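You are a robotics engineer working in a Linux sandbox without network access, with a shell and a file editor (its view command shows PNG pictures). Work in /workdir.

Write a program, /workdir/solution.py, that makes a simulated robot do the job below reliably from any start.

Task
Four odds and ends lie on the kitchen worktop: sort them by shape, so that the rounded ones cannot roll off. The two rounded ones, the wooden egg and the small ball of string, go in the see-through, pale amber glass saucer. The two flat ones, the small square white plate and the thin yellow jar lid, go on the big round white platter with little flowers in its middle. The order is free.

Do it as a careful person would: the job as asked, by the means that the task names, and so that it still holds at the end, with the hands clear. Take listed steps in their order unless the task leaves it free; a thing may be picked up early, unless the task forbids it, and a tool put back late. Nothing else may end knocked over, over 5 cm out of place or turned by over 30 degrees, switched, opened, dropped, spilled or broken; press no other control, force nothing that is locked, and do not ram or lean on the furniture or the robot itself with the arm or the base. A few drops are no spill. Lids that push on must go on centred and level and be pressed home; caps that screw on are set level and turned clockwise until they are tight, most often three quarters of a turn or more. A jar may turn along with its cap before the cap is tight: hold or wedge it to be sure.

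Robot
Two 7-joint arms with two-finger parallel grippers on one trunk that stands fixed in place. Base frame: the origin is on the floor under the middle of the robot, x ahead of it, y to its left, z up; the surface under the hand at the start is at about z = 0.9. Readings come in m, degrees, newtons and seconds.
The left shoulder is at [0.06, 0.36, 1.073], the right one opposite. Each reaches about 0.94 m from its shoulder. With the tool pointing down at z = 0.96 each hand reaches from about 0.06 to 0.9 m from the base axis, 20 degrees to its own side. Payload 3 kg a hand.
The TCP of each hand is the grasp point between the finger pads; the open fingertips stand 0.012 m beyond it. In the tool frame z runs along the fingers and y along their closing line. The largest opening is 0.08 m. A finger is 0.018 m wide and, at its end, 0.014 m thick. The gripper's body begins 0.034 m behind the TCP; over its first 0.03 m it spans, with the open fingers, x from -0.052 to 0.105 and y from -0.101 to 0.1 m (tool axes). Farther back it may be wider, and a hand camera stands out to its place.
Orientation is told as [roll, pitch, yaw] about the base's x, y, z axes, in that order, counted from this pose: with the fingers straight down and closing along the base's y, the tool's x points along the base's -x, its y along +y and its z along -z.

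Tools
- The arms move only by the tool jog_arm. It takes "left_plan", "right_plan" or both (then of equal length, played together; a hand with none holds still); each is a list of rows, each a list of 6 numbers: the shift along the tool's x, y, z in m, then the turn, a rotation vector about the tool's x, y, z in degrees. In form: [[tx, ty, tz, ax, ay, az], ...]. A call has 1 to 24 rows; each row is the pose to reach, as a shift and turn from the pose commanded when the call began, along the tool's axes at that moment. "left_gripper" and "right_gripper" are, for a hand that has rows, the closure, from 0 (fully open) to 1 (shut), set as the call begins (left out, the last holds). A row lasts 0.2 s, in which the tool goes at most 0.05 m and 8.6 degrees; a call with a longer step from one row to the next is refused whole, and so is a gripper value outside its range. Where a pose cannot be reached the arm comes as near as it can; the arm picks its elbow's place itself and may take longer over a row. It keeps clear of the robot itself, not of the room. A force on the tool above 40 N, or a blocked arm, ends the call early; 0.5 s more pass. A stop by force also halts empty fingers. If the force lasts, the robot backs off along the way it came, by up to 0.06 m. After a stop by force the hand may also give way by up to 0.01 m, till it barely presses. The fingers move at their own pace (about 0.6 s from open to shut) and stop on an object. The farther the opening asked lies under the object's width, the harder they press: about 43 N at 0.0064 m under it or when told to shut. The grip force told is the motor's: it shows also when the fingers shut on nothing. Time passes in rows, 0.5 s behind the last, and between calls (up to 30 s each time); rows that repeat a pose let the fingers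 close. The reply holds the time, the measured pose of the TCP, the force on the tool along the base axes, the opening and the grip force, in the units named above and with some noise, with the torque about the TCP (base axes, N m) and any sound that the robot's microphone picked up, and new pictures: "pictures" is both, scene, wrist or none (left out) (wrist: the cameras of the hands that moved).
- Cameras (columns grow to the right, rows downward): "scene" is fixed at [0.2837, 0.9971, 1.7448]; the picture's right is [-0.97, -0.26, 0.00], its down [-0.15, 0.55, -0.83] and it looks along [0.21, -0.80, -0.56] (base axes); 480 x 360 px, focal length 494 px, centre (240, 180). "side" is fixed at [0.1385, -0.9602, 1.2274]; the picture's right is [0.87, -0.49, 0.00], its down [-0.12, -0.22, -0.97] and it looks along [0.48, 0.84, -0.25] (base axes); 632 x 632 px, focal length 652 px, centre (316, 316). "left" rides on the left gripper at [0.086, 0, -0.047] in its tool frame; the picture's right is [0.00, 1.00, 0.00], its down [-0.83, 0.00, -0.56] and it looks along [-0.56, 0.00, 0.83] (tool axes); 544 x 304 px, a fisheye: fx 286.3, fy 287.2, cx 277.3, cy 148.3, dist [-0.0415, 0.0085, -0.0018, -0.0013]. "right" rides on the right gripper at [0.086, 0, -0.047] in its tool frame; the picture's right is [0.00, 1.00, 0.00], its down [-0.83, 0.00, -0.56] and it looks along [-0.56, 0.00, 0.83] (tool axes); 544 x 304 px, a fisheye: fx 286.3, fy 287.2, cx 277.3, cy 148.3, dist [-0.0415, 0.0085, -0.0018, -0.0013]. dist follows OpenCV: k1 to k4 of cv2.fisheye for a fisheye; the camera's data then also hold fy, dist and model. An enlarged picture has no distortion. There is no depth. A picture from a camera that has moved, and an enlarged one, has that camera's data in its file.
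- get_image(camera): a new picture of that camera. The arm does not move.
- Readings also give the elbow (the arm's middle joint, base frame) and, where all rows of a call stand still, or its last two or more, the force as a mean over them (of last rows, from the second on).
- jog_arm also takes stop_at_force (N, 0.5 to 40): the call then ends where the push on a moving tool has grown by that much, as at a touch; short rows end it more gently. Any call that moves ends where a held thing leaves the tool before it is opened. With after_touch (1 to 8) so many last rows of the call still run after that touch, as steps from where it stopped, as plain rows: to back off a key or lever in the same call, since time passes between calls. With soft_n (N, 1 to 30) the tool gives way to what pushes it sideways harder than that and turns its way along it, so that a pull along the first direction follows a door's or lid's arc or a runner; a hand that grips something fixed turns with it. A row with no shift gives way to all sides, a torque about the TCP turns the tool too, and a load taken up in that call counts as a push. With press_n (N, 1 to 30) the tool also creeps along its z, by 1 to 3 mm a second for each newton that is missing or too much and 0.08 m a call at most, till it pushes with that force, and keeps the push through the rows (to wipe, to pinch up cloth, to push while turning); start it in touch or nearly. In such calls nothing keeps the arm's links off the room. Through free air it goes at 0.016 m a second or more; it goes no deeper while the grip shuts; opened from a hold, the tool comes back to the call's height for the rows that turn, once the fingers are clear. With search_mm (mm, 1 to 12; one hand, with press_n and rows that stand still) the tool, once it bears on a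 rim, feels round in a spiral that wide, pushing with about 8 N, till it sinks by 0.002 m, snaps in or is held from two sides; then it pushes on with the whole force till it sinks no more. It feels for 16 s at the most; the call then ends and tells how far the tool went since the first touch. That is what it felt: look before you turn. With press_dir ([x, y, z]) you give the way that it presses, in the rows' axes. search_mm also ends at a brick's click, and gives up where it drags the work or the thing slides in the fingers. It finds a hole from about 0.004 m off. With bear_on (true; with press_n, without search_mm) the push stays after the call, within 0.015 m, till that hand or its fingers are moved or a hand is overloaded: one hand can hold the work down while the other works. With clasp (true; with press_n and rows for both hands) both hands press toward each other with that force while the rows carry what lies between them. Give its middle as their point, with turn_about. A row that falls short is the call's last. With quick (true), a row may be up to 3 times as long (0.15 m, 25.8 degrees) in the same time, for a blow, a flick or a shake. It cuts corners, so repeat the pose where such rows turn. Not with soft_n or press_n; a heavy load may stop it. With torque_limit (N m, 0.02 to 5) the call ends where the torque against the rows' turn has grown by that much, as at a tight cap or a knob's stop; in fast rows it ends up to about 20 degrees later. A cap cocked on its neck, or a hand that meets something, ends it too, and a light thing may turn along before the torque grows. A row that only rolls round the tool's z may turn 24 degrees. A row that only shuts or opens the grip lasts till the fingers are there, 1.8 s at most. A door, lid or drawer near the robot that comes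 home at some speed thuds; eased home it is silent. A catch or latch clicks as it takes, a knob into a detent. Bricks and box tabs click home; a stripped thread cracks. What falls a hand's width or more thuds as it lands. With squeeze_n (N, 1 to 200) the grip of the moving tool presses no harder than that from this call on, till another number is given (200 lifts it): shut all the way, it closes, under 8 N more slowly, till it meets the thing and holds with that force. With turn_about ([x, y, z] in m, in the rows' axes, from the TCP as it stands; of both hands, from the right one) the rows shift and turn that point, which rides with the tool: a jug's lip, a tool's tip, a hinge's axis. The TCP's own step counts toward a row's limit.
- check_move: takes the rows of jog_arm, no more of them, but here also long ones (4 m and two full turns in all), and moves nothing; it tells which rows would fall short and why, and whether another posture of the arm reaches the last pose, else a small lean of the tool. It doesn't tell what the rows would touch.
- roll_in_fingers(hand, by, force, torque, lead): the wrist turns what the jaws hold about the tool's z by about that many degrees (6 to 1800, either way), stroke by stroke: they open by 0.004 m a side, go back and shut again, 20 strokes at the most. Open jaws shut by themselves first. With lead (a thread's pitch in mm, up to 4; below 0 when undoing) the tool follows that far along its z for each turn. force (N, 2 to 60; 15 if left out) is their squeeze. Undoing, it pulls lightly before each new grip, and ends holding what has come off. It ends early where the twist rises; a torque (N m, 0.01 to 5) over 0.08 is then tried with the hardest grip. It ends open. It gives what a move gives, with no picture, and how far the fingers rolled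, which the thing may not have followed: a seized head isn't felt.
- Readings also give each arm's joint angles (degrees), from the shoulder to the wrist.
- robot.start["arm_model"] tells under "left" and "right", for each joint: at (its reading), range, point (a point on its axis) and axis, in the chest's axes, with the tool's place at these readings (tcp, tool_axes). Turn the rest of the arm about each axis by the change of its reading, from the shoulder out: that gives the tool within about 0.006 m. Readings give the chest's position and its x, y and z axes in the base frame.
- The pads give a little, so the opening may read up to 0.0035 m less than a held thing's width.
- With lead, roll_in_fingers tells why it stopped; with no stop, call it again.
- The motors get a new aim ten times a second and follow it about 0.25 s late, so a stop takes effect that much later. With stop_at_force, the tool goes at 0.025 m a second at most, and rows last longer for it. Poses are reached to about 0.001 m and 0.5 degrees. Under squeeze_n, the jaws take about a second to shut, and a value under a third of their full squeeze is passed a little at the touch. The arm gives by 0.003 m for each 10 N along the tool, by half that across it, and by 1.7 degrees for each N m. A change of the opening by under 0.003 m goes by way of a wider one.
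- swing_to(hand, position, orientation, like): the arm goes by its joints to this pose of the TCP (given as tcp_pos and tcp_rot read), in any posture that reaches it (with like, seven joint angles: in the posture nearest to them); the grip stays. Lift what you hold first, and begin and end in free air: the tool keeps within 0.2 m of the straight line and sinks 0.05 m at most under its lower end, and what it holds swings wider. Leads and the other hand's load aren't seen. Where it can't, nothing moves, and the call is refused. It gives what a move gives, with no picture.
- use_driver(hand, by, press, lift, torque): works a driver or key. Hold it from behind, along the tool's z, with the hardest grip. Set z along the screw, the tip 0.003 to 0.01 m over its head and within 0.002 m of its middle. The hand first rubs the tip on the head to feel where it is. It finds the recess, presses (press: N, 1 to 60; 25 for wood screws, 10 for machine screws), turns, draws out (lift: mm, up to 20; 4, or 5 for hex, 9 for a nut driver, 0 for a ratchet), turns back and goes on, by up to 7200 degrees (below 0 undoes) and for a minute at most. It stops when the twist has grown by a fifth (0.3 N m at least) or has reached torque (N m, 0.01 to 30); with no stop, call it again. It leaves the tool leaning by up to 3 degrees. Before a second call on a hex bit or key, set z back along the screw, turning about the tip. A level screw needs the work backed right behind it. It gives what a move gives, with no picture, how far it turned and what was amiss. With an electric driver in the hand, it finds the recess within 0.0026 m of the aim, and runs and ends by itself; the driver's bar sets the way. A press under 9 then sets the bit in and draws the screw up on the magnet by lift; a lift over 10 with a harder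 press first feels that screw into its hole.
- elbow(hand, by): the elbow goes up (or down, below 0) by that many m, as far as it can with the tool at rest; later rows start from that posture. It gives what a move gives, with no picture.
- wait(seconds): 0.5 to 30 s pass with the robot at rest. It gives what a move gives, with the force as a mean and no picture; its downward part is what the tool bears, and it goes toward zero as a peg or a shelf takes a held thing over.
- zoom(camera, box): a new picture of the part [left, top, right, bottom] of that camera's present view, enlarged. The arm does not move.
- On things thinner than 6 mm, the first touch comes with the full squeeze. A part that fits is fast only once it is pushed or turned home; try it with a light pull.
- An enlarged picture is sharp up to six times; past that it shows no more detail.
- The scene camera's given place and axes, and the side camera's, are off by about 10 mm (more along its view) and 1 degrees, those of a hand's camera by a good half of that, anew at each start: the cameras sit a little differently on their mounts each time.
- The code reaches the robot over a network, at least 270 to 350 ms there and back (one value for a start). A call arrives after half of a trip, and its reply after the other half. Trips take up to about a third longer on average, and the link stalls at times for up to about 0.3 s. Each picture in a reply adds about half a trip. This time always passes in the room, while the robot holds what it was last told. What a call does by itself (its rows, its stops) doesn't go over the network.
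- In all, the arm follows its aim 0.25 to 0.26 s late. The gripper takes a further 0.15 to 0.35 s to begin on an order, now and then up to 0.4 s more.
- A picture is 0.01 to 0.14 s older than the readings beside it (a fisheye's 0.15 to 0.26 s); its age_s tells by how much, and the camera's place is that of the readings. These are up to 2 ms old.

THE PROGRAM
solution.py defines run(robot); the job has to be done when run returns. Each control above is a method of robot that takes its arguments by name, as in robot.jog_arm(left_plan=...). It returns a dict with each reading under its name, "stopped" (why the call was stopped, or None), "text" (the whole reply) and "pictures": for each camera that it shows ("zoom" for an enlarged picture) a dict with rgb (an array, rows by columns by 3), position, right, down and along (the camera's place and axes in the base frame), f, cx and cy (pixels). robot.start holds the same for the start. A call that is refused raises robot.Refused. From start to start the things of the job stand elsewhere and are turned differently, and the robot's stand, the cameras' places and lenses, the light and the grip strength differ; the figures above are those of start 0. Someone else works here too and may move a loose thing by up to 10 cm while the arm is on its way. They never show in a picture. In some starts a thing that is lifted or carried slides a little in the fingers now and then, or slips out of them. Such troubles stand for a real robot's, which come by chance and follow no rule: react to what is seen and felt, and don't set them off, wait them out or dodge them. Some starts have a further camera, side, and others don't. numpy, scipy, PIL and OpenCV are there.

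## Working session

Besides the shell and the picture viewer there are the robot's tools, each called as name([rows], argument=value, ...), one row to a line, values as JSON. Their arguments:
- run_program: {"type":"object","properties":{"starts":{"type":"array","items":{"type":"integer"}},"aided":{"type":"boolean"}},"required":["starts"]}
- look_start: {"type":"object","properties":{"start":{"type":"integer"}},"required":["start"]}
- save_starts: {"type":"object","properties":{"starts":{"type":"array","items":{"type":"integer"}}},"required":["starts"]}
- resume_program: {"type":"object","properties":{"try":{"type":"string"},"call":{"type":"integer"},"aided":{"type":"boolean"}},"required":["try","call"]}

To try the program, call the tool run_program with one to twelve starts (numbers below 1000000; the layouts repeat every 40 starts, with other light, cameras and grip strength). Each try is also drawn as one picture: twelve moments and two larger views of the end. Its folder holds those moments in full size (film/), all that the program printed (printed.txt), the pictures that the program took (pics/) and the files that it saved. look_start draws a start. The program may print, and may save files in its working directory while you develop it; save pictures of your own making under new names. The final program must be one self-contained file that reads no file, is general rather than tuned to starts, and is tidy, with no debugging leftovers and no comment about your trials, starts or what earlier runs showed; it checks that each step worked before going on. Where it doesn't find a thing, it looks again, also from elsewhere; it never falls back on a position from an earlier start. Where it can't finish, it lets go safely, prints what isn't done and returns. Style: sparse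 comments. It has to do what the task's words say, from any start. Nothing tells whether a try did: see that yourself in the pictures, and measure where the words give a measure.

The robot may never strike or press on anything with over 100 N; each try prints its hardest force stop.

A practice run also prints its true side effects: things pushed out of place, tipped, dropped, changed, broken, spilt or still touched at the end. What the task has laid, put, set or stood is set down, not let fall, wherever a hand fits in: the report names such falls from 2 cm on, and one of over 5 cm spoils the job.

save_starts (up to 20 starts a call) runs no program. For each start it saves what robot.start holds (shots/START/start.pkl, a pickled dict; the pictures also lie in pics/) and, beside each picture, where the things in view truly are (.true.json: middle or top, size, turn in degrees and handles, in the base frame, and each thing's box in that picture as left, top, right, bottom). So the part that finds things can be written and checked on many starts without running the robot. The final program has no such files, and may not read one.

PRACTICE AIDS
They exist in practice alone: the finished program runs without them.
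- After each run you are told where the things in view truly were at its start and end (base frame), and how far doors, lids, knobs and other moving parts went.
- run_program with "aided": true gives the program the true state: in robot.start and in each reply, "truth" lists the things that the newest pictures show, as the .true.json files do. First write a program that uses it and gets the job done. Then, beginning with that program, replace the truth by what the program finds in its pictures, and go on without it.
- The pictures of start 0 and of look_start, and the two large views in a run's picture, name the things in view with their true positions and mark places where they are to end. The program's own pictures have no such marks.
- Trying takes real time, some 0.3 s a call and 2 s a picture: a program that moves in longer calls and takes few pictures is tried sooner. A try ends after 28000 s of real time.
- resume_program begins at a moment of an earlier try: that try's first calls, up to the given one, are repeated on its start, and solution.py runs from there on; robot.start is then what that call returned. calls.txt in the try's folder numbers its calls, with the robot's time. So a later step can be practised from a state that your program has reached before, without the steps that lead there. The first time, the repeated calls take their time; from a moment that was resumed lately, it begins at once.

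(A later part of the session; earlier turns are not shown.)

```bash
cd /workdir; sed 's/ tint \[[^]]*\]//' runs/012_start112/trace.txt | sed -n '/^transfer.*wooden/,$p' | grep -v "detect" | sed 's/gap [0-9.]* [0-9.]* F/F/' | cut -c1-135
```

```text
transfer @133 t298.8 wooden egg level 0.8999 l[-2.8, 2.2, -0.5] r[1.3, 3.2, 2.1]
   #135 t307.3 r n15 [0.8349, -0.2345, 1.0197] [0.0, -12.0, 11.0] F [0.4, -0.3, -0.4]  
   #137 t309.6 r n4 [0.8272, -0.1831, 1.0198] [0.0, -12.0, 11.0] F [-0.8, 0.2, -0.1]  
   #139 t317.7 r n3 [0.8272, -0.1832, 1.0198] [0.0, -12.0, 11.0] F [-0.7, 0.1, 0.2] {'gripper': 0.24} 
   #141 t321.6 r n13 [0.8027, -0.2148, 0.9773] [0.0, -0.1, 61.4] F [0.3, 0.2, -0.1]  
pick @141 t321.6 right wooden egg [0.802, -0.214, 0.922] [62.0, 0.0, 0.0] gap 0.061 clear 0.025
   #143 t326.8 r n14 [0.8023, -0.2134, 0.9219] [0.0, -0.1, 61.4] F [-0.1, 0.5, 0.5] {'t_force': 3.5} 
   #144 t329.4 r n3 [0.8023, -0.2134, 0.9217] [0.0, -0.1, 61.4] F [0.0, 0.0, 0.6] {'gripper': 1.0} 
   #145 t331.6 r n6 [0.8016, -0.2135, 0.9671] [0.0, -0.1, 61.4] F [0.8, 0.3, 0.1]  
   #147 t338.2 r n23 [0.6936, 0.0923, 0.9677] [0.0, -0.1, 61.8] F [-0.1, 0.4, -0.2]  
set_down @148 t338.2 [0.694, 0.091, 0.927] [62.0, 0.0, 0.0] spot [0.694, 0.091, 0.905, 1.076, 0.0, 0.0] clear 0.009
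   #149 t343.1 r n17 [0.694, 0.0921, 0.927] [0.0, -0.1, 61.7] F [0.4, -0.5, 0.0] {'t_force': 3.5} row 15 TOUCH
   #150 t344.8 r n3 [0.6939, 0.0922, 0.9271] [0.0, -0.1, 61.8] F [-1.1, -0.6, -0.6] {'gripper': 0.34} 
   #151 t347.3 r n8 [0.6935, 0.0915, 0.9803] [0.0, -0.1, 61.8] F [0.2, 0.3, -0.1]  
inspect @151 t347.3 glass saucer
   #153 t350.3 r n8 [0.6987, 0.0461, 1.0504] [-0.1, 0.1, 34.2] F [-0.2, -0.5, 0.0]  
   #155 t352.6 r n4 [0.6707, 0.0878, 1.0472] [-0.1, 0.1, 34.3] F [-0.3, -0.6, 0.0]  
transfer @156 t352.6 ball of string level 0.8998 l[-2.8, 2.2, -0.5] r[1.3, 3.2, 2.1]
   #158 t361.3 r n14 [0.8507, -0.2016, 1.0497] [-0.1, -11.9, 13.3] F [-0.2, -0.2, -0.3]  
   #160 t363.6 r n4 [0.8376, -0.1517, 1.0484] [-0.2, -11.9, 13.3] F [-0.4, 0.6, 0.6]  
   #162 t368.6 r n3 [0.8376, -0.1517, 1.0483] [-0.1, -11.9, 13.3] F [0.2, -0.5, -0.4] {'gripper': 0.26} 
   #164 t373.5 r n18 [0.8628, -0.1511, 1.007] [-23.3, 2.1, 91.3] F [0.3, -0.4, 0.6]  
   #165 t378.3 r n19 [0.8906, -0.1515, 0.9649] [0.1, 35.7, 170.7] F [0.9, 0.2, -0.1]  
pick @165 t378.3 right ball of string [0.922, -0.156, 0.923] [171.0, -6.0, -36.0] gap 0.059 clear 0.015
   #167 t382.8 r n13 [0.9204, -0.1561, 0.9248] [0.0, 35.7, 170.6] F [0.5, -0.8, -0.1] {'t_force': 3.5} 
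   #168 t385.3 r n3 [0.9204, -0.1562, 0.9249] [0.0, 35.7, 170.7] F [0.6, 0.6, -0.2] {'gripper': 1.0} 
   #169 t387.6 r n7 [0.8876, -0.1504, 0.9696] [0.0, 35.7, 170.7] F [-0.3, 1.0, -0.6]  
   #171 t393.8 r n22 [0.6525, 0.0559, 0.9678] [0.2, 35.5, -159.3] F [-0.3, -0.6, 0.4]  
set_down @172 t393.8 [0.652, 0.055, 0.928] [201.0, 13.0, -34.0] spot [0.652, 0.055, 0.905, 0.524, 0.0, 0.0] clear 0.008
   #173 t398.3 r n17 [0.652, 0.0552, 0.9299] [0.1, 35.6, -159.3] F [-0.1, 0.1, 0.6] {'t_force': 3.5} row 13 TOUCH
   #174 t400.0 r n3 [0.653, 0.055, 0.9298] [0.3, 36.0, -159.2] F [-0.4, 0.5, 0.1] {'gripper': 0.36} 
   #175 t402.5 r n8 [0.6218, 0.0443, 0.9749] [0.3, 36.0, -159.2] F [0.2, -0.6, 0.2]  
inspect @175 t402.5 glass saucer
   #177 t407.8 r n19 [0.6603, 0.0459, 1.0121] [-17.8, 2.2, 117.1] F [0.4, -0.6, -0.6]  
   #178 t412.7 r n20 [0.6987, 0.0475, 1.0489] [0.2, 0.1, 34.5] F [0.6, -0.4, 0.0]  
   #180 t415.0 r n4 [0.671, 0.0882, 1.0492] [0.2, 0.1, 34.5] F [-0.3, 0.0, 0.0]  
inspect @181 t415.0 platter
   #183 t424.4 r n20 [0.7133, -0.449, 1.0507] [-0.1, 0.1, -5.7] F [0.4, -0.2, 0.6]  
   #185 t426.7 r n4 [0.7157, -0.3993, 1.0502] [-0.2, 0.1, -5.6] F [-0.6, 0.4, -1.1]  
   #188 t436.7 r n17 [0.3601, -0.3883, 1.1746] [0.0, 0.1, -0.2] F [-0.5, 0.5, 0.4]  
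END cpu 103 views 50 calls 188 t 436.7
```

View /workdir/runs/012_start112/film.png

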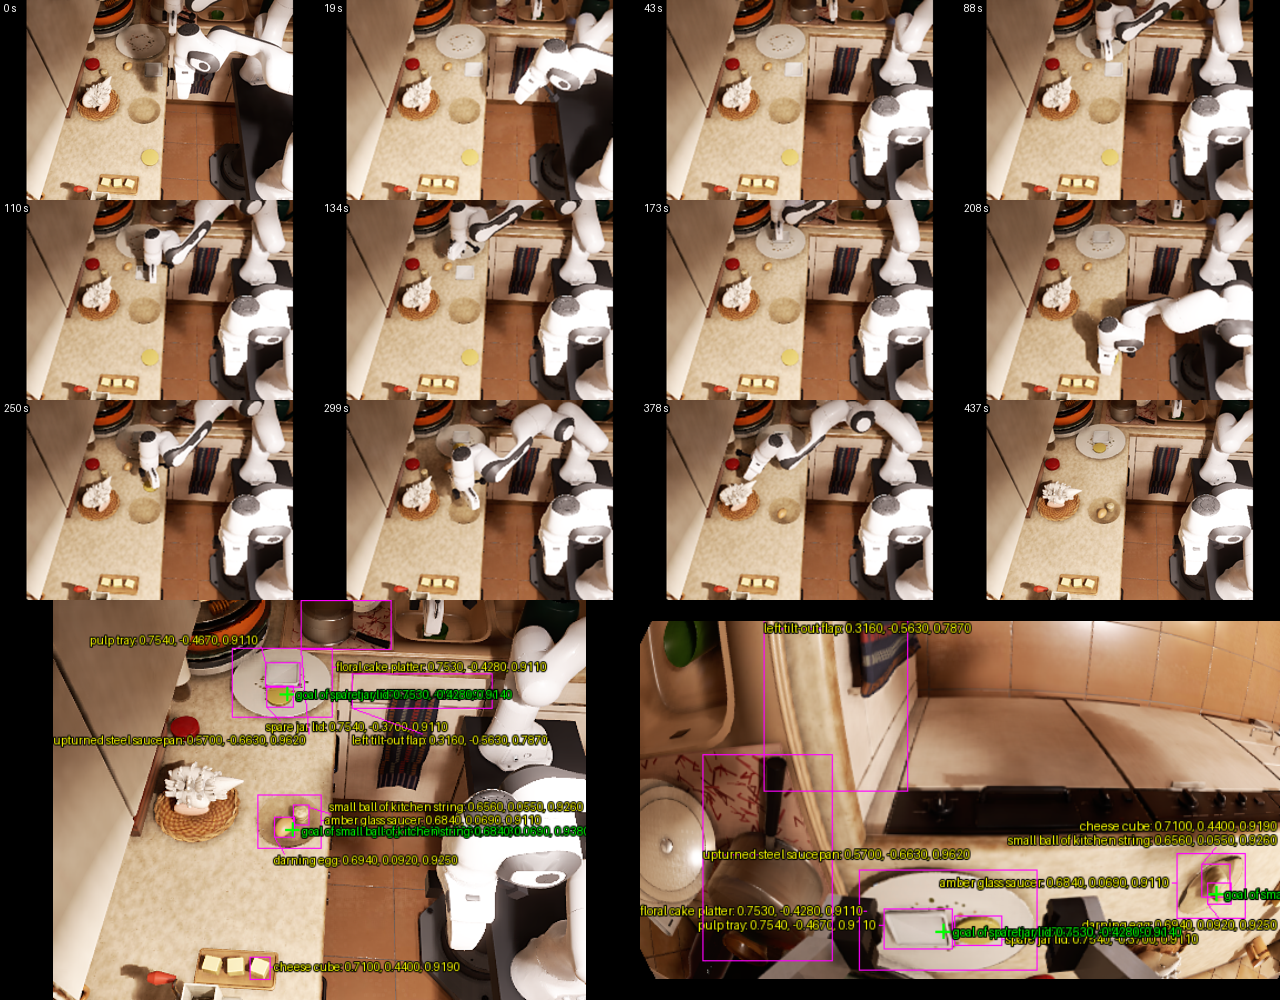

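```bash
cd /workdir && ls && wc -l src/*.py && cat src/a_head.py src/b_see.py
```

```text
build.sh
dev
pics
runs
shots
solution.py
src
src_v1
src_v2
src_v3
src_v4
start0
view
  189 src/a_head.py
  342 src/b_see.py
  199 src/c_room.py
  155 src/d_arm.py
  491 src/e_job.py
 1376 total
"""Sort four things by shape: egg and ball into the saucer, square plate and lid onto the platter.

The hand cameras calibrate themselves, map the worktop by stereo and find the things by their
outlines. Every move is checked against that map, every step against what is seen and felt.

A pose is (x, y, z, yaw, lean about x, lean about y) in metres and degrees, in the base frame.
A spot tells how a thing lies: (x, y, z of its foot, turn in radians, x and y of its upright axis).
"""
import heapq
from collections import Counter
from dataclasses import dataclass
from functools import cached_property
from itertools import islice, product

import cv2
import numpy as np
from scipy import ndimage
from scipy.optimize import least_squares
from scipy.spatial import cKDTree
from scipy.spatial.transform import Rotation

HANDS = ("left", "right")
TOOL_DOWN = np.diag([-1.0, 1.0, -1.0])
UP = np.array([0.0, 0.0, 1.0])
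ALL_ROUND = np.radians(np.arange(0, 360, 7.5))
WORKTOP_Z = 0.9
HEADROOM = 0.45
FINGERTIP = 0.012
FULL_GAP = 0.08
SQUEEZE = 28
TOUCH = 3.5
APPROACH = 0.055
CARRY = 0.046
WORKING_ROOM, LOOKING_ROOM = 0.025, 0.07
LIKELY = 0.28
NORMAL_BOX, WIDE_BOX = [66, 140, 488, 156], [0, 0, 544, 304]

# The shut hand in the tool frame, mirrored in y: tip, finger, body, rear block, camera, wrist.
HAND_BOXES = np.array([((-0.0095, 0.0, -0.015), (0.0095, 0.014, FINGERTIP)),
                       ((-0.0095, 0.0, -0.040), (0.0095, 0.026, -0.008)),
                       ((-0.026, -0.101, -0.110), (0.026, 0.101, -0.034)),
                       ((-0.052, -0.101, -0.110), (0.033, 0.101, -0.045)),
                       ((0.020, -0.016, -0.100), (0.103, 0.016, -0.049)),
                       ((-0.080, -0.080, -0.150), (0.050, 0.080, -0.100)),
                       ((-0.050, -0.050, -0.290), (0.050, 0.050, -0.140))])


class Setback(Exception):
    """A step did not work out; the job goes on from a new look."""


@dataclass(frozen=True, eq=False)
class Kind:
    """`sure` is the likeness that settles it, and `relief` the weight of stereo depth in that.

    `tint` bounds how much more yellow and more red it is than its surroundings.
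    """
    name: str
    shape: str
    radius: float
    height: float
    sure: float
    tint: tuple
    relief: float = 0.0
    turns: tuple = (0.0,)
    half_length: float = 0.0
    floor_radius: float = 0.0
    floor_height: float = 0.0


EGG = Kind("wooden egg", "oval", 0.0205, 0.040, 0.57, ((0.03, 0.35), (-0.01, 0.40)), relief=0.08,
           turns=tuple(np.radians(range(0, 180, 20))), half_length=0.030)
BALL = Kind("ball of string", "drum", 0.0195, 0.042, 0.52, ((0.02, 0.25), (-0.2, 0.2)), relief=0.2)
LID = Kind("yellow lid", "drum", 0.0385, 0.011, 0.45, ((0.20, 0.90), (-0.15, 0.20)))
PLATE = Kind("square plate", "square", 0.050, 0.010, 0.52, ((-0.15, 0.03), (-0.30, 0.06)),
             turns=tuple(np.radians(range(0, 90, 6))), floor_height=0.0047)
SAUCER = Kind("glass saucer", "dish", 0.078, 0.021, 0.48, ((-0.03, 0.20), (-0.10, 0.15)),
              floor_radius=0.050, floor_height=0.005)
PLATTER = Kind("platter", "dish", 0.148, 0.022, 0.55, ((-0.15, 0.05), (-0.30, 0.02)),
               floor_radius=0.096, floor_height=0.006)
GOALS = {PLATE: PLATTER, LID: PLATTER, EGG: SAUCER, BALL: SAUCER}
DISHES, FLAT, ROUNDED = (PLATTER, SAUCER), (PLATE, LID), (EGG, BALL)
PARTNERS = {PLATE: LID, LID: PLATE, EGG: BALL, BALL: EGG}


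def heading(angle):
    return np.stack([np.cos(angle), np.sin(angle)], -1)


def unit(vectors):
    return vectors / np.linalg.norm(vectors, axis=-1, keepdims=True)


def apart(a, b):
    """Distance over the worktop."""
    return np.linalg.norm(np.asarray(a)[..., :2] - np.asarray(b)[..., :2], axis=-1)


def grid(*axes):
    """All combinations of the values, as one flat array for each axis."""
    return [values.ravel() for values in np.meshgrid(*axes, indexing="ij")]


def disc(centre, radius, step):
    line = np.arange(-int(radius / step), int(radius / step) + 1) * step
    offsets = np.transpose(grid(line, line))
    return centre[:2] + offsets[np.linalg.norm(offsets, axis=1) <= radius]


def thinned(points, cell):
    """Indices of one point for each cube of that size."""
    codes = np.int64(points / cell) @ (1 << 16) ** np.arange(points.shape[1])
    return np.unique(codes, return_index=True)[1]


def rotation(pose):
    lean = Rotation.from_rotvec(pose[..., [4, 5, 3]] * [1, 1, 0], degrees=True)
    yaw = Rotation.from_rotvec(pose[..., 3:4] * UP, degrees=True)
    return (lean * yaw).as_matrix() @ TOOL_DOWN


def thing_axes(spots):
    """Along, across and up, as rows."""
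    up = np.concatenate([spots[..., 4:], np.sqrt(1 - (spots[..., 4:] ** 2).sum(-1))[..., None]], -1)
    across = unit(np.cross(up, np.insert(heading(spots[..., 3]), 2, 0, -1)))
    return np.stack([np.cross(across, up), across, up], -2)


def posed(position, yaw, pitch=0.0, roll=0.0):
    """Pitch leans the fingers ahead along the yaw, roll leans them to its left."""
    lean = (roll - 1j * pitch) * np.exp(1j * np.radians(yaw))
    return np.concatenate([position, np.stack([yaw, lean.real, lean.imag], -1)], -1)


def shifted(pose, shift):
    return pose + np.concatenate([shift, np.zeros_like(shift)], -1)


def backed(pose, distance):
    return shifted(pose, -distance * rotation(pose)[..., 2])


def hand_boxes(gap):
    """Low and high corners of the boxes, with the fingers that far apart."""
    spread = np.outer(np.arange(len(HAND_BOXES)) < 2, (0, 0.5, 0))
    return [HAND_BOXES[:, end] + np.multiply.outer(gap, spread) for end in (0, 1)]


def dish_height(dish, distance):
    """How high a dish's surface is at that distance from its middle; 0 beyond its rim."""
    return np.interp(abs(distance), (dish.floor_radius, dish.radius),
                     (dish.floor_height, dish.height), right=0)


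def extent(kind, angle):
    """How far a thing reaches from its middle, at that angle to its length."""
    along, across = abs(np.cos(angle)), abs(np.sin(angle))
    if kind.shape == "square":
        return kind.radius * (along + across)
    return np.hypot((kind.half_length or kind.radius) * along, kind.radius * across)


def reach(kind, spots, origin):
    """How far a thing at each of the spots reaches from `origin`, in all directions."""
    offsets = (spots[..., :2] - origin[:2]) @ heading(ALL_ROUND).T
    return offsets + extent(kind, ALL_ROUND - spots[..., 3:4])


def gap_between(kind, spots, other, other_spot):
    return (-reach(kind, spots, other_spot) - extent(other, ALL_ROUND - other_spot[3])).max(-1)


def surface(kind, spot):
    """Points on a thing's surface; a dish's flat floor is left out."""
    if kind.shape == "dish":
        radii = np.linspace(kind.floor_radius + 0.004, kind.radius, 7)
        layers = zip(radii / kind.radius, dish_height(kind, radii))
    elif kind.shape == "oval":
        angles = np.linspace(0.2, np.pi - 0.2, 9)
        layers = zip(np.sin(angles), kind.height / 2 * (1 - np.cos(angles)))
    else:
        layers = [(1, z) for z in np.linspace(0, kind.height, 2 + int(kind.height / 0.01))]
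        layers += [(scale, kind.height) for scale in (0.25, 0.5, 0.75)]
    ring = heading(np.linspace(0, 2 * np.pi, 8 * int(kind.radius * 160), endpoint=False))
    if kind.shape == "square":
        ring /= abs(ring).max(1, keepdims=True)
    ring *= (kind.half_length or kind.radius, kind.radius)
    points = np.vstack([np.insert(scale * ring, 2, z, 1) for scale, z in layers])
    return spot[:3] + points @ thing_axes(spot)

# ---------------------------------------------------------------------------------- pictures

def colour(rgb):
    """Log brightness, yellowness and redness."""
    r, g, b = np.moveaxis(np.log(np.float32(rgb) + 10), -1, 0)
    return np.stack([(r + g + b) / 3, g - b - 1.2 * (r - g), r - g], -1)


class View:
    """One undistorted picture of a hand camera; `hidden` holds point sets that block it."""

    def __init__(self, picture, mount, hidden):
        self.rgb = picture["rgb"]
        self.f = picture["f"]
        self.middle = complex(picture["cx"] - 0.5, picture["cy"] - 0.5)
        u, _, v = np.linalg.svd(np.stack([picture[k] for k in ("right", "down", "along")], 1))
        self.given_axes, self.given_origin = u @ v, np.array(picture["position"])
        self.mount, self.pair = mount, None
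        blocked = np.zeros(self.rgb.shape[:2], np.uint8)
        for points in hidden:
            pixels, depth = self.project(points)
            pixels = pixels[depth > 0.01]
            if len(pixels) > 2:
                hull = cv2.convexHull(np.int32(np.stack([pixels.real, pixels.imag], 1)))
                cv2.fillConvexPoly(blocked, hull, 1)
        self.open = cv2.dilate(blocked, np.ones((25, 25), np.uint8)) == 0
        self.open[[0, -1]] = self.open[:, [0, -1]] = False

    @property
    def axes(self):
        return self.given_axes @ self.mount.turn

    @property
    def origin(self):
        return self.given_origin + self.given_axes @ self.mount.shift

    def project(self, points):
        """Pixels as complex numbers (column + i row), and depths."""
        local = np.float32(points - self.origin) @ np.float32(self.axes)
        scale = np.float32(self.f) / np.maximum(local[..., 2], 1e-3)
        return (local[..., 0] + 1j * local[..., 1]) * scale + self.middle, local[..., 2]

    def index(self, pixels):
        rows, columns = self.open.shape
        return (np.clip(pixels.imag + 0.5, 0, rows - 1).astype(np.int32),
                np.clip(pixels.real + 0.5, 0, columns - 1).astype(np.int32))

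    def rays(self, pixels):
        slope = (pixels - self.middle) / self.f
        return np.stack([slope.real, slope.imag, np.ones(slope.shape)], -1)

    @cached_property
    def edges(self):
        """Edge direction (doubled angle, length up to 127), finely and coarsely smoothed."""
        channels = colour(cv2.GaussianBlur(np.float32(self.rgb), (0, 0), 0.7))
        channels *= np.float32([1.0, 0.7, 1.5]) / 32
        x, y = cv2.Scharr(channels, -1, 1, 0), cv2.Scharr(channels, -1, 0, 1)
        xx, yy, xy = (np.einsum("ijk,ijk->ij", *slopes) for slopes in ((x, x), (y, y), (x, y)))
        tensor = np.dstack([xx - yy, 2 * xy, xx + yy + 0.012 ** 2])
        smoothed = (cv2.GaussianBlur(tensor, (0, 0), sigma) for sigma in (0.7, 1.8))
        return [np.uint8(128.5 + 127 * t[..., :2] / t[..., 2:]) for t in smoothed]

    def edges_at(self, pixels, fine):
        """As complex numbers of length up to 1."""
        where = np.complex64(pixels)[..., None].view(np.float32)
        values = cv2.remap(self.edges[0 if fine else 1], where, None, cv2.INTER_LINEAR)
        return ((np.float32(values) - 128) / 127).view(np.complex64)[..., 0]

    @cached_property
    def features(self):
        grey = cv2.createCLAHE(2.0, (4, 4)).apply(cv2.cvtColor(self.rgb, cv2.COLOR_RGB2GRAY))
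        sift = cv2.SIFT_create(1500, contrastThreshold=0.015, enable_precise_upscale=True)
        points, codes = sift.detectAndCompute(grey, np.uint8(self.open))
        rays = self.rays(np.array([complex(*p.pt) for p in points], complex))
        return rays, unit(codes) if points else None


class Mount:
    """How a hand camera really sits, from features that its views share and the level worktop."""
    USUAL_ERROR = np.repeat([0.005, 0.01], 3)

    def __init__(self):
        self.error = np.zeros(6)
        self.shift, self.turn = np.zeros(3), np.eye(3)
        self.views, self.pairs, self.rays = [], np.zeros((0, 2), int), np.zeros((0, 2, 3))
        self.ground, self.seen_in = np.zeros((0, 3)), np.zeros(0, int)

    def stereo(self, views):
        """The depth of two views; the first few pairs also serve to calibrate the camera."""
        if len(self.views) >= 20:
            return Stereo(*views)
        for view in views:
            self.add(view)
        self.solve()
        pair = Stereo(*views)
        ground = pair.local[abs(pair.points[:, 2] - WORKTOP_Z) < 0.03][::100]
        self.ground = np.r_[self.ground, ground]
        self.seen_in = np.r_[self.seen_in, np.full(len(ground), self.views.index(pair.view))]
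        self.solve()
        return pair

    def add(self, view):
        rays, codes = view.features
        for i, other in list(enumerate(self.views))[-8:]:
            moved = np.linalg.norm(other.given_origin - view.given_origin) > 0.02
            if moved and min(len(rays), len(other.features[0])) > 10:
                unlike = 1 - other.features[1] @ codes.T
                nearest, least = unlike.argmin(1), unlike.min(1)
                unlike[np.arange(len(unlike)), nearest] = 2
                good = np.flatnonzero(least < 0.6 * unlike.min(1))
                good = good[::len(good) // 150 + 1]
                matched = np.stack([other.features[0][good], rays[nearest[good]]], 1)
                self.rays = np.r_[self.rays, matched]
                self.pairs = np.r_[self.pairs, np.tile([i, len(self.views)], (len(good), 1))]
        self.views.append(view)

    def misses(self, error):
        """By how many pixels matched rays pass each other, and how high the ground points lie."""
        given = np.array([view.given_axes for view in self.views])
        axes = given @ Rotation.from_rotvec(error[3:]).as_matrix()
        eyes = np.array([view.given_origin for view in self.views]) + given @ error[:3]
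        a, b = unit(np.einsum("npij,npj->pni", axes[self.pairs], self.rays))
        base = eyes[self.pairs[:, 1]] - eyes[self.pairs[:, 0]]
        spread = np.sqrt((np.cross(base, a) ** 2 + np.cross(base, b) ** 2).sum(1))
        heights = (axes[self.seen_in, 2] * self.ground).sum(1) + eyes[self.seen_in, 2]
        return np.r_[self.views[0].f * (np.cross(a, b) * base).sum(1) / spread,
                     (heights - WORKTOP_Z) / 0.007]

    def solve(self):
        """Gauss-Newton steps that trust the far-off misses less and less."""
        for scale in (4.0, 2.0, 1.0, 0.5, 0.3, 0.3):
            misses = self.misses(self.error)
            slopes = [(self.misses(self.error + step) - misses) / 1e-5 for step in 1e-5 * np.eye(6)]
            weights = 1 / (1 + (misses / scale) ** 2)
            system = np.r_[np.transpose(slopes) * weights[:, None], np.diag(1 / self.USUAL_ERROR)]
            wanted = np.r_[misses * weights, self.error / self.USUAL_ERROR]
            self.error = self.error - np.linalg.lstsq(system, wanted, rcond=None)[0]
        self.shift, self.turn = self.error[:3], Rotation.from_rotvec(self.error[3:]).as_matrix()


class Stereo:
    """Depth from two views that lie side by side; it is kept in the pixels of `view`."""

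    def __init__(self, view, other):
        if (other.origin - view.origin) @ view.axes[:, 0] < 0:
            view, other = other, view
        base = other.origin - view.origin
        down = unit(np.cross(view.axes[:, 2], base))
        level = np.stack([unit(base), down, np.cross(unit(base), down)], 1)
        lens = np.array([[view.f, 0, view.middle.real], [0, view.f, view.middle.imag], [0, 0, 1]])
        size = view.open.shape[::-1]
        warps = [lens @ level.T @ v.axes @ np.linalg.inv(lens) for v in (view, other)]
        left, right = (cv2.warpPerspective(self.texture(v), w, size)
                       for v, w in zip((view, other), warps))
        shift = self.match(left, right)
        shift = cv2.warpPerspective(shift, warps[0], size,
                                    flags=cv2.INTER_NEAREST | cv2.WARP_INVERSE_MAP)
        shift = np.where((shift > 12) & view.open, shift, np.nan)[::2, ::2]
        rows, columns = 2 * np.indices(shift.shape)
        rays = view.rays(columns + 1j * rows)
        self.view, self.base, view.pair = view, np.linalg.norm(base), self
        self.depth = np.float32(view.f * self.base / shift / (rays @ (view.axes.T @ level[:, 2])))
        self.local = np.float32(rays * self.depth[..., None])[np.isfinite(shift)]

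    @staticmethod
    def texture(view):
        brightness = colour(cv2.GaussianBlur(np.float32(view.rgb), (0, 0), 0.7))[..., 0]
        detail = brightness - cv2.GaussianBlur(brightness, (0, 0), 4)
        detail /= np.sqrt(cv2.GaussianBlur(detail * detail, (0, 0), 4)) + 0.012
        return detail * view.open

    @staticmethod
    def match(left, right, span=128):
        matcher = cv2.StereoSGBM_create(0, span, 7, P1=400, P2=3200, disp12MaxDiff=1,
                                        preFilterCap=40, uniquenessRatio=12,
                                        mode=cv2.STEREO_SGBM_MODE_HH)
        padded = np.uint8(np.clip(128 + 50 * np.pad([left, right], ((0, 0), (16, 16), (span, 0))),
                                  0, 255))
        raw = np.vstack([matcher.compute(*padded[:, top:top + 160])[16:-16, span:]
                         for top in range(0, len(left), 128)])
        rows, columns = np.indices(raw.shape, np.float32)
        moved = cv2.remap(right, columns - raw / np.float32(16), rows, cv2.INTER_LINEAR)
        both, first, second = (cv2.blur(i, (9, 9)) for i in (left * moved, left ** 2, moved ** 2))
        raw[both < 0.6 * np.sqrt(abs(first * second) + 1e-6)] = 0
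        return cv2.filterSpeckles(raw, 0, 150, 16)[0] / np.float32(16)

    @property
    def points(self):
        return self.local @ self.view.axes.T + self.view.origin

    def beyond(self, points):
        """How far behind the points a surface is seen, in units of the accuracy; NaN if none is."""
        pixels, depth = self.view.project(points)
        accuracy = 0.004 + 0.7 * depth ** 2 / (self.view.f * self.base)
        rows, columns = self.view.index(pixels)
        seen = np.where(depth > 0.05, self.depth[rows // 2, columns // 2], np.nan)
        return (seen - depth) / accuracy

    def votes(self, points):
        """For points on a surface that is seen, against those seen through; more if near."""
        beyond, squares = self.beyond(points), ((points - self.view.origin) ** 2).sum(1)
        return ((abs(beyond) < 1) - 1.0 * (beyond > 1.5)) / squares


# ---------------------------------------------------------------------------- finding things

def outline(kind, spots, eye, count):
    """The contour that a thing shows to a camera at `eye`, for each of the spots."""
    circle = np.insert(heading(np.linspace(0, 2 * np.pi, count, endpoint=False)), 2, 0, 1)
    foot, axes = spots[:, None, :3], thing_axes(spots)
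    sight = (eye - foot) @ axes.transpose(0, 2, 1)
    if kind.shape == "oval":
        sizes = np.array([kind.half_length, kind.radius, kind.height / 2])
        sight = sight / sizes - UP
        near = 1 / (sight ** 2).sum(2, keepdims=True)
        first = unit(np.cross(sight, [0.01, 0.02, 1.0]))
        ring = circle[:, :1] * first + circle[:, 1:2] * unit(np.cross(sight, first))
        return foot + ((UP + sight * near + np.sqrt(abs(1 - near)) * ring) * sizes) @ axes
    rise = kind.height - 0.0015
    if kind.shape == "square":
        circle = np.clip(1.15 * circle / abs(circle).max(1, keepdims=True), -0.98, 0.98)
    if kind.shape == "drum":
        facing = circle @ unit(sight * [1, 1, 0] + 1e-9).transpose(0, 2, 1)
        rise = kind.height * (0.5 - 0.39 * np.clip(2.6 * facing, -1, 1))
    return foot + (kind.radius * circle + UP * rise) @ axes


def match(kind, spots, views, fine):
    """How well the outline at each spot follows the edges of the views, from about 0 to 1."""
    total, weight = np.zeros(len(spots)), np.full(len(spots), 0.25)
    up = thing_axes(spots)[:, 2]
    for view in views:
        pixels, depth = view.project(spots[:, :3])
        sight = view.origin - spots[:, :3]
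        distance = np.linalg.norm(sight, axis=1)
        face_on = np.clip(3 * (sight * up).sum(1) / distance - 0.5, 0, 1)
        inside = abs(pixels - view.middle) < view.f * (1.3 + kind.radius / distance)
        some = np.flatnonzero(inside & (depth > 0.04) & (distance < 0.85))
        if not len(some):
            continue
        pixels, _ = view.project(outline(kind, spots[some], view.origin, 96 if fine else 32))
        tangent = (np.roll(pixels, 1, 1) - np.roll(pixels, -1, 1)) ** 2
        seen = view.open[view.index(pixels)]
        nearness = (face_on * np.minimum(0.35 / distance, 1.5) ** 2)[some]
        agreement = -(view.edges_at(pixels, fine) * tangent.conj()).real / (abs(tangent) + 1e-9)
        total[some] += nearness * (seen * agreement).mean(1)
        weight[some] += nearness * np.sqrt(seen.mean(1))
    return total / weight


def tint(kind, spot, views):
    """Colour inside the outline less the colour just outside it."""
    steps, weights = [], []
    for view in views:
        pixels, depth = view.project(outline(kind, spot[None], view.origin, 32)[0])
        middle = pixels.mean()
        inner, outer = (view.index(middle + np.outer(k, pixels - middle).ravel())
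                        for k in ((0.3, 0.5, 0.7), 1 + np.array([0.012, 0.02]) / kind.radius))
        if depth.min() > 0.03 and min(view.open[inner].mean(), view.open[outer].mean()) > 0.4:
            inner, outer = (np.median(colour(view.rgb[i][view.open[i]]), 0) for i in (inner, outer))
            steps.append(inner - outer)
            weights.append(depth.mean() ** -2)
    return np.average(steps, 0, weights) if steps else np.zeros(3)


def refine(kind, spot, views):
    turning = len(kind.turns) > 1
    for step in (0.002, 0.0007, 0.00025):
        line = np.arange(-2, 3) * step
        turns = line[::2] / kind.radius * (2 if kind is EGG else 1) if turning else [0]
        spots = spot + np.transpose(grid(line, line, 0, turns, 0, 0))
        for _ in range(3):
            scores = match(kind, spots, views, True)
            best = spots[scores.argmax()]
            if np.allclose(best, spot):
                break
            spots, spot = spots + best - spot, best
    return spot, scores.max()


def candidates(kind, rests, views, count):
    """The best few of the given spots, turned to fit, each with the score of its outline."""
    turns = np.outer(kind.turns, (0, 0, 0, 1, 0, 0))
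    batches = np.array_split(rests, len(rests) // 2000 + 1)
    scores = np.hstack([[match(kind, batch + turn, views, False) for turn in turns]
                        for batch in batches])
    spots = rests + turns[scores.argmax(0)]
    scores = scores.max(0)
    found = []
    while len(found) < count and len(scores) and scores.max() > 0.15:
        spot = spots[scores.argmax()]
        scores[apart(spots, spot) < 0.016] = 0
        found.append(refine(kind, spot, views))
    return found


def relief(kind, spot, views):
    """From 1 where stereo sees just the thing's surface to -1 where it sees something else."""
    points, total, weight = surface(kind, spot), 0.0, 1e-6
    outward = unit(points - spot[:3] - UP * kind.height / 2)
    for view in views:
        if view.pair:
            facing = points[(outward * unit(view.origin - points)).sum(1) > 0.35]
            miss = abs(view.pair.beyond(facing))
            nearness = np.isfinite(miss).any() / ((spot[:3] - view.origin) ** 2).sum()
            total += nearness * ((miss < 1).sum() - (miss > 1.5).sum()) / max(len(miss), 1)
            weight += nearness
    return total / weight


def likeness(kind, spot, score, views):
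    """The outline's score, less a penalty for the wrong colour, and with the evidence of depth."""
    low, high = np.array(kind.tint).T
    steps = tint(kind, spot, views)[1:]
    off_colour = np.maximum(0, np.maximum(low - steps, steps - high)).sum()
    return score - 1.5 * off_colour + kind.relief * relief(kind, spot, views)


def distinct_likeness(kind, spot, score, views):
    """As likeness, but egg and ball must each fit the place better than the other does."""
    value = likeness(kind, spot, score, views)
    if kind in ROUNDED and value > 0.2:
        rival, line = PARTNERS[kind], np.arange(-3, 4) * 0.003
        for fit in candidates(rival, spot + np.transpose(grid(line, line, 0, 0, 0, 0)), views, 1):
            value -= 2 * max(0.0, likeness(rival, *fit, views) - value)
    return value


def detect(kind, rests, views, count=6, known=None):
    """(likeness, spot) pairs, best first; close to a `known` spot a fair outline is enough."""
    fits = candidates(kind, rests, views, count)
    if known is not None:
        fits += candidates(kind, rests[apart(rests, known) < 0.015], views, 1)
    found = []
    for spot, score in sorted(fits, key=lambda fit: -fit[1]):
        if all(apart(spot, other) > kind.radius for _, other in found):
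            trust = 0.0 if known is None else np.exp(-(apart(spot, known) / 0.03) ** 2)
            value = (trust * (score + kind.sure - LIKELY)
                     + (1 - trust) * distinct_likeness(kind, spot, score, views))
            found.append((value, spot))
    return sorted(found, key=lambda pair: -pair[0])
```

```bash
cd /workdir && cat src/c_room.py
```

```text
# ---------------------------------------------------------------------------------- the room

def solid(points, level):
    """The points without the specks that false stereo matches leave in the air."""
    if not len(points):
        return points
    cells = tuple(np.int32((points - points.min(0)) / 0.008).T)
    filled = np.zeros(np.max(cells, 1) + 1, bool)
    filled[cells] = True
    group = ndimage.label(filled, np.ones((3, 3, 3)))[0][cells]
    size, low = np.bincount(group), np.bincount(group, points[:, 2] < level + 0.03)
    return points[(size >= np.where(low > 0, 8, 40))[group]]


class Room:
    """The worktop, what stands on it, and where the things of the job were last seen."""
    CELL, CORNER, SHAPE = 0.005, np.array([-0.1, -1.2]), (280, 480)

    def __init__(self):
        self.level = WORKTOP_Z
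        self.pairs, self.spots, self.history, self.blocked_grasps = [], {}, [], []
        self.points = self.raised = np.zeros((0, 3))

    def add(self, pair, limbs):
        points = pair.points
        keep = (points[:, 2] > self.level - 0.03) & (points[:, 2] < self.level + 0.5)
        keep &= (apart(points, (0, 0)) < 1.25) & (cKDTree(limbs).query(points)[0] > 0.13)
        keep = np.flatnonzero(keep)
        pair.local = pair.local[keep[thinned(points[keep], 0.004)]]
        self.pairs.append(pair)
        self.points = np.vstack([p.points for p in self.pairs])
        heights = self.points[:, 2]
        if (abs(heights - self.level) < 0.01).sum() > 2000:
            for band in (0.02, 0.008, 0.004):
                self.level = np.median(heights[abs(heights - self.level) < band])
        raised = self.points[heights > self.level + 0.014]
        raised = raised[thinned(raised, 0.005)]
        self.raised = solid(raised[sum(p.votes(raised) for p in self.pairs) > 0.5], self.level)

    def views(self):
        return [pair.view for pair in self.pairs[-24:]]

    def note(self, kind, spot):
        self.spots[kind] = spot
        self.history.append((kind, spot))

    def clutter(self):
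        """Raised points that do not belong to a thing of the job, where it is or has been."""
        points = self.raised
        for kind, spot in self.history:
            beside = apart(points, spot) > extent(kind, ALL_ROUND).max() + 0.012
            points = points[beside | (points[:, 2] > spot[2] + 0.06)]
        return points

    def obstacles(self, *ignored):
        things = [surface(kind, spot) for kind, spot in self.spots.items() if kind not in ignored]
        return np.vstack([self.clutter(), *things])

    def rests(self, kind, places):
        """The spots where a thing would lie at these places; a flat one tilts on a dish's rim."""
        spots = np.c_[places, np.full(len(places), self.level), np.zeros((len(places), 3))]
        span = 0.93 * kind.radius if kind in FLAT else 0.001
        for dish in DISHES:
            if kind not in DISHES and dish in self.spots:
                outward, rim = places - self.spots[dish][:2] + 1e-9, dish.radius
                middle = np.linalg.norm(outward, axis=1)
                inner = np.where((middle - span < rim) & (rim < middle), rim, middle - span)
                outer = np.where((middle <= rim) & (rim < middle + span), rim, middle + span)
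                slope = (dish_height(dish, outer) - dish_height(dish, inner)) / (outer - inner)
                spots[:, 2] += dish_height(dish, inner) + slope * (middle - inner)
                spots[:, 4:] -= (kind in FLAT) * np.sin(np.arctan(slope))[:, None] * unit(outward)
        return spots

    def worktop(self, bare=False):
        """Places on the worktop, or on its bare parts, and how far inside the edges they are."""
        tolerance, hole = (0.005, 0.04) if bare else (0.03, 0.075)
        points = self.points[abs(self.points[:, 2] - self.level) < tolerance]
        cells = np.int32((points[:, :2] - self.CORNER) / self.CELL)
        cells = cells[((cells >= 0) & (cells < self.SHAPE)).all(1)]
        seen = np.zeros(self.SHAPE, np.uint8)
        seen[tuple(cells.T)] = 1
        seen = cv2.morphologyEx(seen, cv2.MORPH_CLOSE, np.ones((int(hole / self.CELL) | 1,) * 2))
        seen = seen if bare else ndimage.binary_fill_holes(seen)
        inside = ndimage.distance_transform_edt(seen)[seen > 0] * self.CELL
        return (np.argwhere(seen) + 0.5) * self.CELL + self.CORNER, inside

    def holds(self, dish, kind):
        if dish not in self.spots or kind not in self.spots:
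            return False
        return reach(kind, self.spots[kind], self.spots[dish]).max() < dish.radius - 0.004


class Space:
    """Tells how much room an arm's hand, and what it holds, has among some obstacle points."""
    ROUNDING = 0.005

    def __init__(self, arm, room, points, ample):
        self.arm, self.room, self.points, self.ample = arm, room, np.float32(points), ample
        self.tree = cKDTree(points, balanced_tree=False)

    def nearest(self, points, limit):
        return self.tree.query(points, distance_upper_bound=limit)[0]

    def distances(self, poses, gaps):
        """From the hand at each pose to the nearest point: up to `ample`, below 0 if inside."""
        middles, size = backed(poses, 0.11)[:, :3], 0.185 + self.ample
        around = (self.points > middles.min(0) - size) & (self.points < middles.max(0) + size)
        axes = np.float32(rotation(poses).transpose(0, 2, 1))
        local = axes @ self.points[around.all(1)].T - axes @ np.float32(poses[:, :3, None])
        local[:, 1] = abs(local[:, 1])
        boxes = np.float32(HAND_BOXES)[..., None]
        close = (local > boxes.min((0, 1)) - self.ample) & (local < boxes.max((0, 1)) + self.ample)
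        which, point = np.nonzero(close.all(1))
        from_tcp = np.ascontiguousarray(local[which, :, point].T)
        from_finger = from_tcp - np.float32(np.outer((0, 0.5, 0), gaps[which]))
        cores = zip(boxes[:, 0] + self.ROUNDING, boxes[:, 1] - self.ROUNDING)
        squares = [((points - np.clip(points, *core)) ** 2).sum(0)
                   for points, core in zip([from_finger] * 2 + [from_tcp] * len(boxes), cores)]
        distances = np.full(len(poses), self.ample)
        np.minimum.at(distances, which, np.sqrt(np.min(squares, 0), dtype=float) - self.ROUNDING)
        return distances

    def clearance(self, poses, gaps, load=None):
        gaps, turns = np.broadcast_to(gaps, len(poses)), rotation(poses)
        low, high = hand_boxes(gaps)
        up = turns[:, None, 2].copy()
        up[..., 1] = -abs(up[..., 1])
        lowest = poses[:, 2:3] - self.room.level + np.minimum(low * up, high * up).sum(2)
        rooms = [self.distances(poses, gaps), lowest[:, 2:].min(1),
                 self.nearest(self.arm.wrist(poses), 0.085 + self.ample) - 0.085]
        if load is not None:
            held = load @ turns.transpose(0, 2, 1) + poses[:, None, :3]
            rooms.append(self.nearest(held, self.ample).min(1))
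        return np.where(lowest[:, :2].min(1) > 0, np.min(rooms, 0), -self.ROUNDING)

    def ranked(self, poses, costs, gaps, least):
        """Indices of reachable poses with enough clearance, cheapest and roomiest first."""
        gaps = np.broadcast_to(gaps, len(poses))
        order = np.argsort(costs)[:np.isfinite(costs).sum()]
        order = order[self.arm.leeway(poses[order]) > 0][:4000] if len(order) else order
        waiting = []
        for first in range(0, len(order), 40):
            some = order[first:first + 40]
            while waiting and waiting[0][0] <= costs[some[0]]:
                yield heapq.heappop(waiting)[1]
            rooms = self.clearance(poses[some], gaps[some])
            for i, room in zip(some[rooms >= least], rooms[rooms >= least]):
                tightness = 8 * (1 - room / self.ample) ** 2 + 600 * max(0.0, 0.006 - room)
                heapq.heappush(waiting, (costs[i] + tightness, i))
        while waiting:
            yield heapq.heappop(waiting)[1]

    def approachable(self, poses, costs, gaps, least):
        """As ranked, but only poses that the hand can come to and leave along its fingers."""
        gaps, backs = np.broadcast_to(gaps, len(poses)), np.linspace(0, APPROACH, 5)[1:, None]
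        for i in self.ranked(poses, costs, gaps, least):
            if self.clearance(backed(poses[i], backs), gaps[i]).min() >= least:
                yield i

    def ways(self, goal):
        """Waypoints to the goal, best first; what is held should stay well over the worktop."""
        ends = np.array([self.arm.pose, goal])
        outward = ends[:, :2] - self.arm.shoulder[:2]
        spare = np.maximum(np.linalg.norm(outward, axis=1, keepdims=True) - 0.36, 0)
        across = np.cross(UP, ends[1, :3] - ends[0, :3]) / (apart(*ends) + 0.01)
        asides = (0, 0.05, -0.05, 0.1, -0.1) if self.arm.held else (0,)
        ways, costs = [], []
        for rise, back, aside in product((0, 0.02, 0.05, 0.09, 0.14, 0.2), (0, 0.05, 0.11, 0.2),
                                         asides):
            corners = ends.copy()
            corners[:, 2] = np.maximum(ends[:, 2], ends[:, 2].min() + rise)
            corners[:, :2] -= np.minimum(back, spare) * unit(outward)
            bend = [shifted(corners.mean(0), aside * across)] if aside else []
            ways.append([corners[0], *bend, corners[1], goal])
            costs.append(4 * rise + back + abs(aside))
        if self.arm.held:
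            places, inside = self.room.worktop()
            safe = cKDTree(np.r_[places[inside > 0.065], ends[:, :2]])
            costs = np.add(costs, [10 * safe.query(np.array(way)[:, :2])[0].max() for way in ways])
        return [ways[i] for i in np.argsort(costs, kind="stable")]

    def route(self, goal, onward=()):
        """The best clear way to the goal, or None; it may be tight only near tight ends."""
        arm = self.arm
        ends = np.array([arm.pose, goal])
        at_ends = self.clearance(ends, arm.gap, arm.load) - 0.002
        least_leeway = min(-1.0, arm.leeway(arm.pose) - 0.2)

        def clear(way):
            poses = between([arm.pose, *way], 0.01, 5)
            from_ends = np.linalg.norm(poses[:, None, :3] - ends[:, :3], axis=2)
            needed = np.minimum((at_ends + 0.1 * from_ends).min(1), 0.56 * self.ample)
            return (arm.leeway(poses).min() > least_leeway
                    and (self.clearance(poses, arm.gap, arm.load) >= needed).all())

        ways = islice(filter(clear, self.ways(goal)), 4)
        return next((way for way in ways if arm.can_follow([*way, *onward])), None)
```

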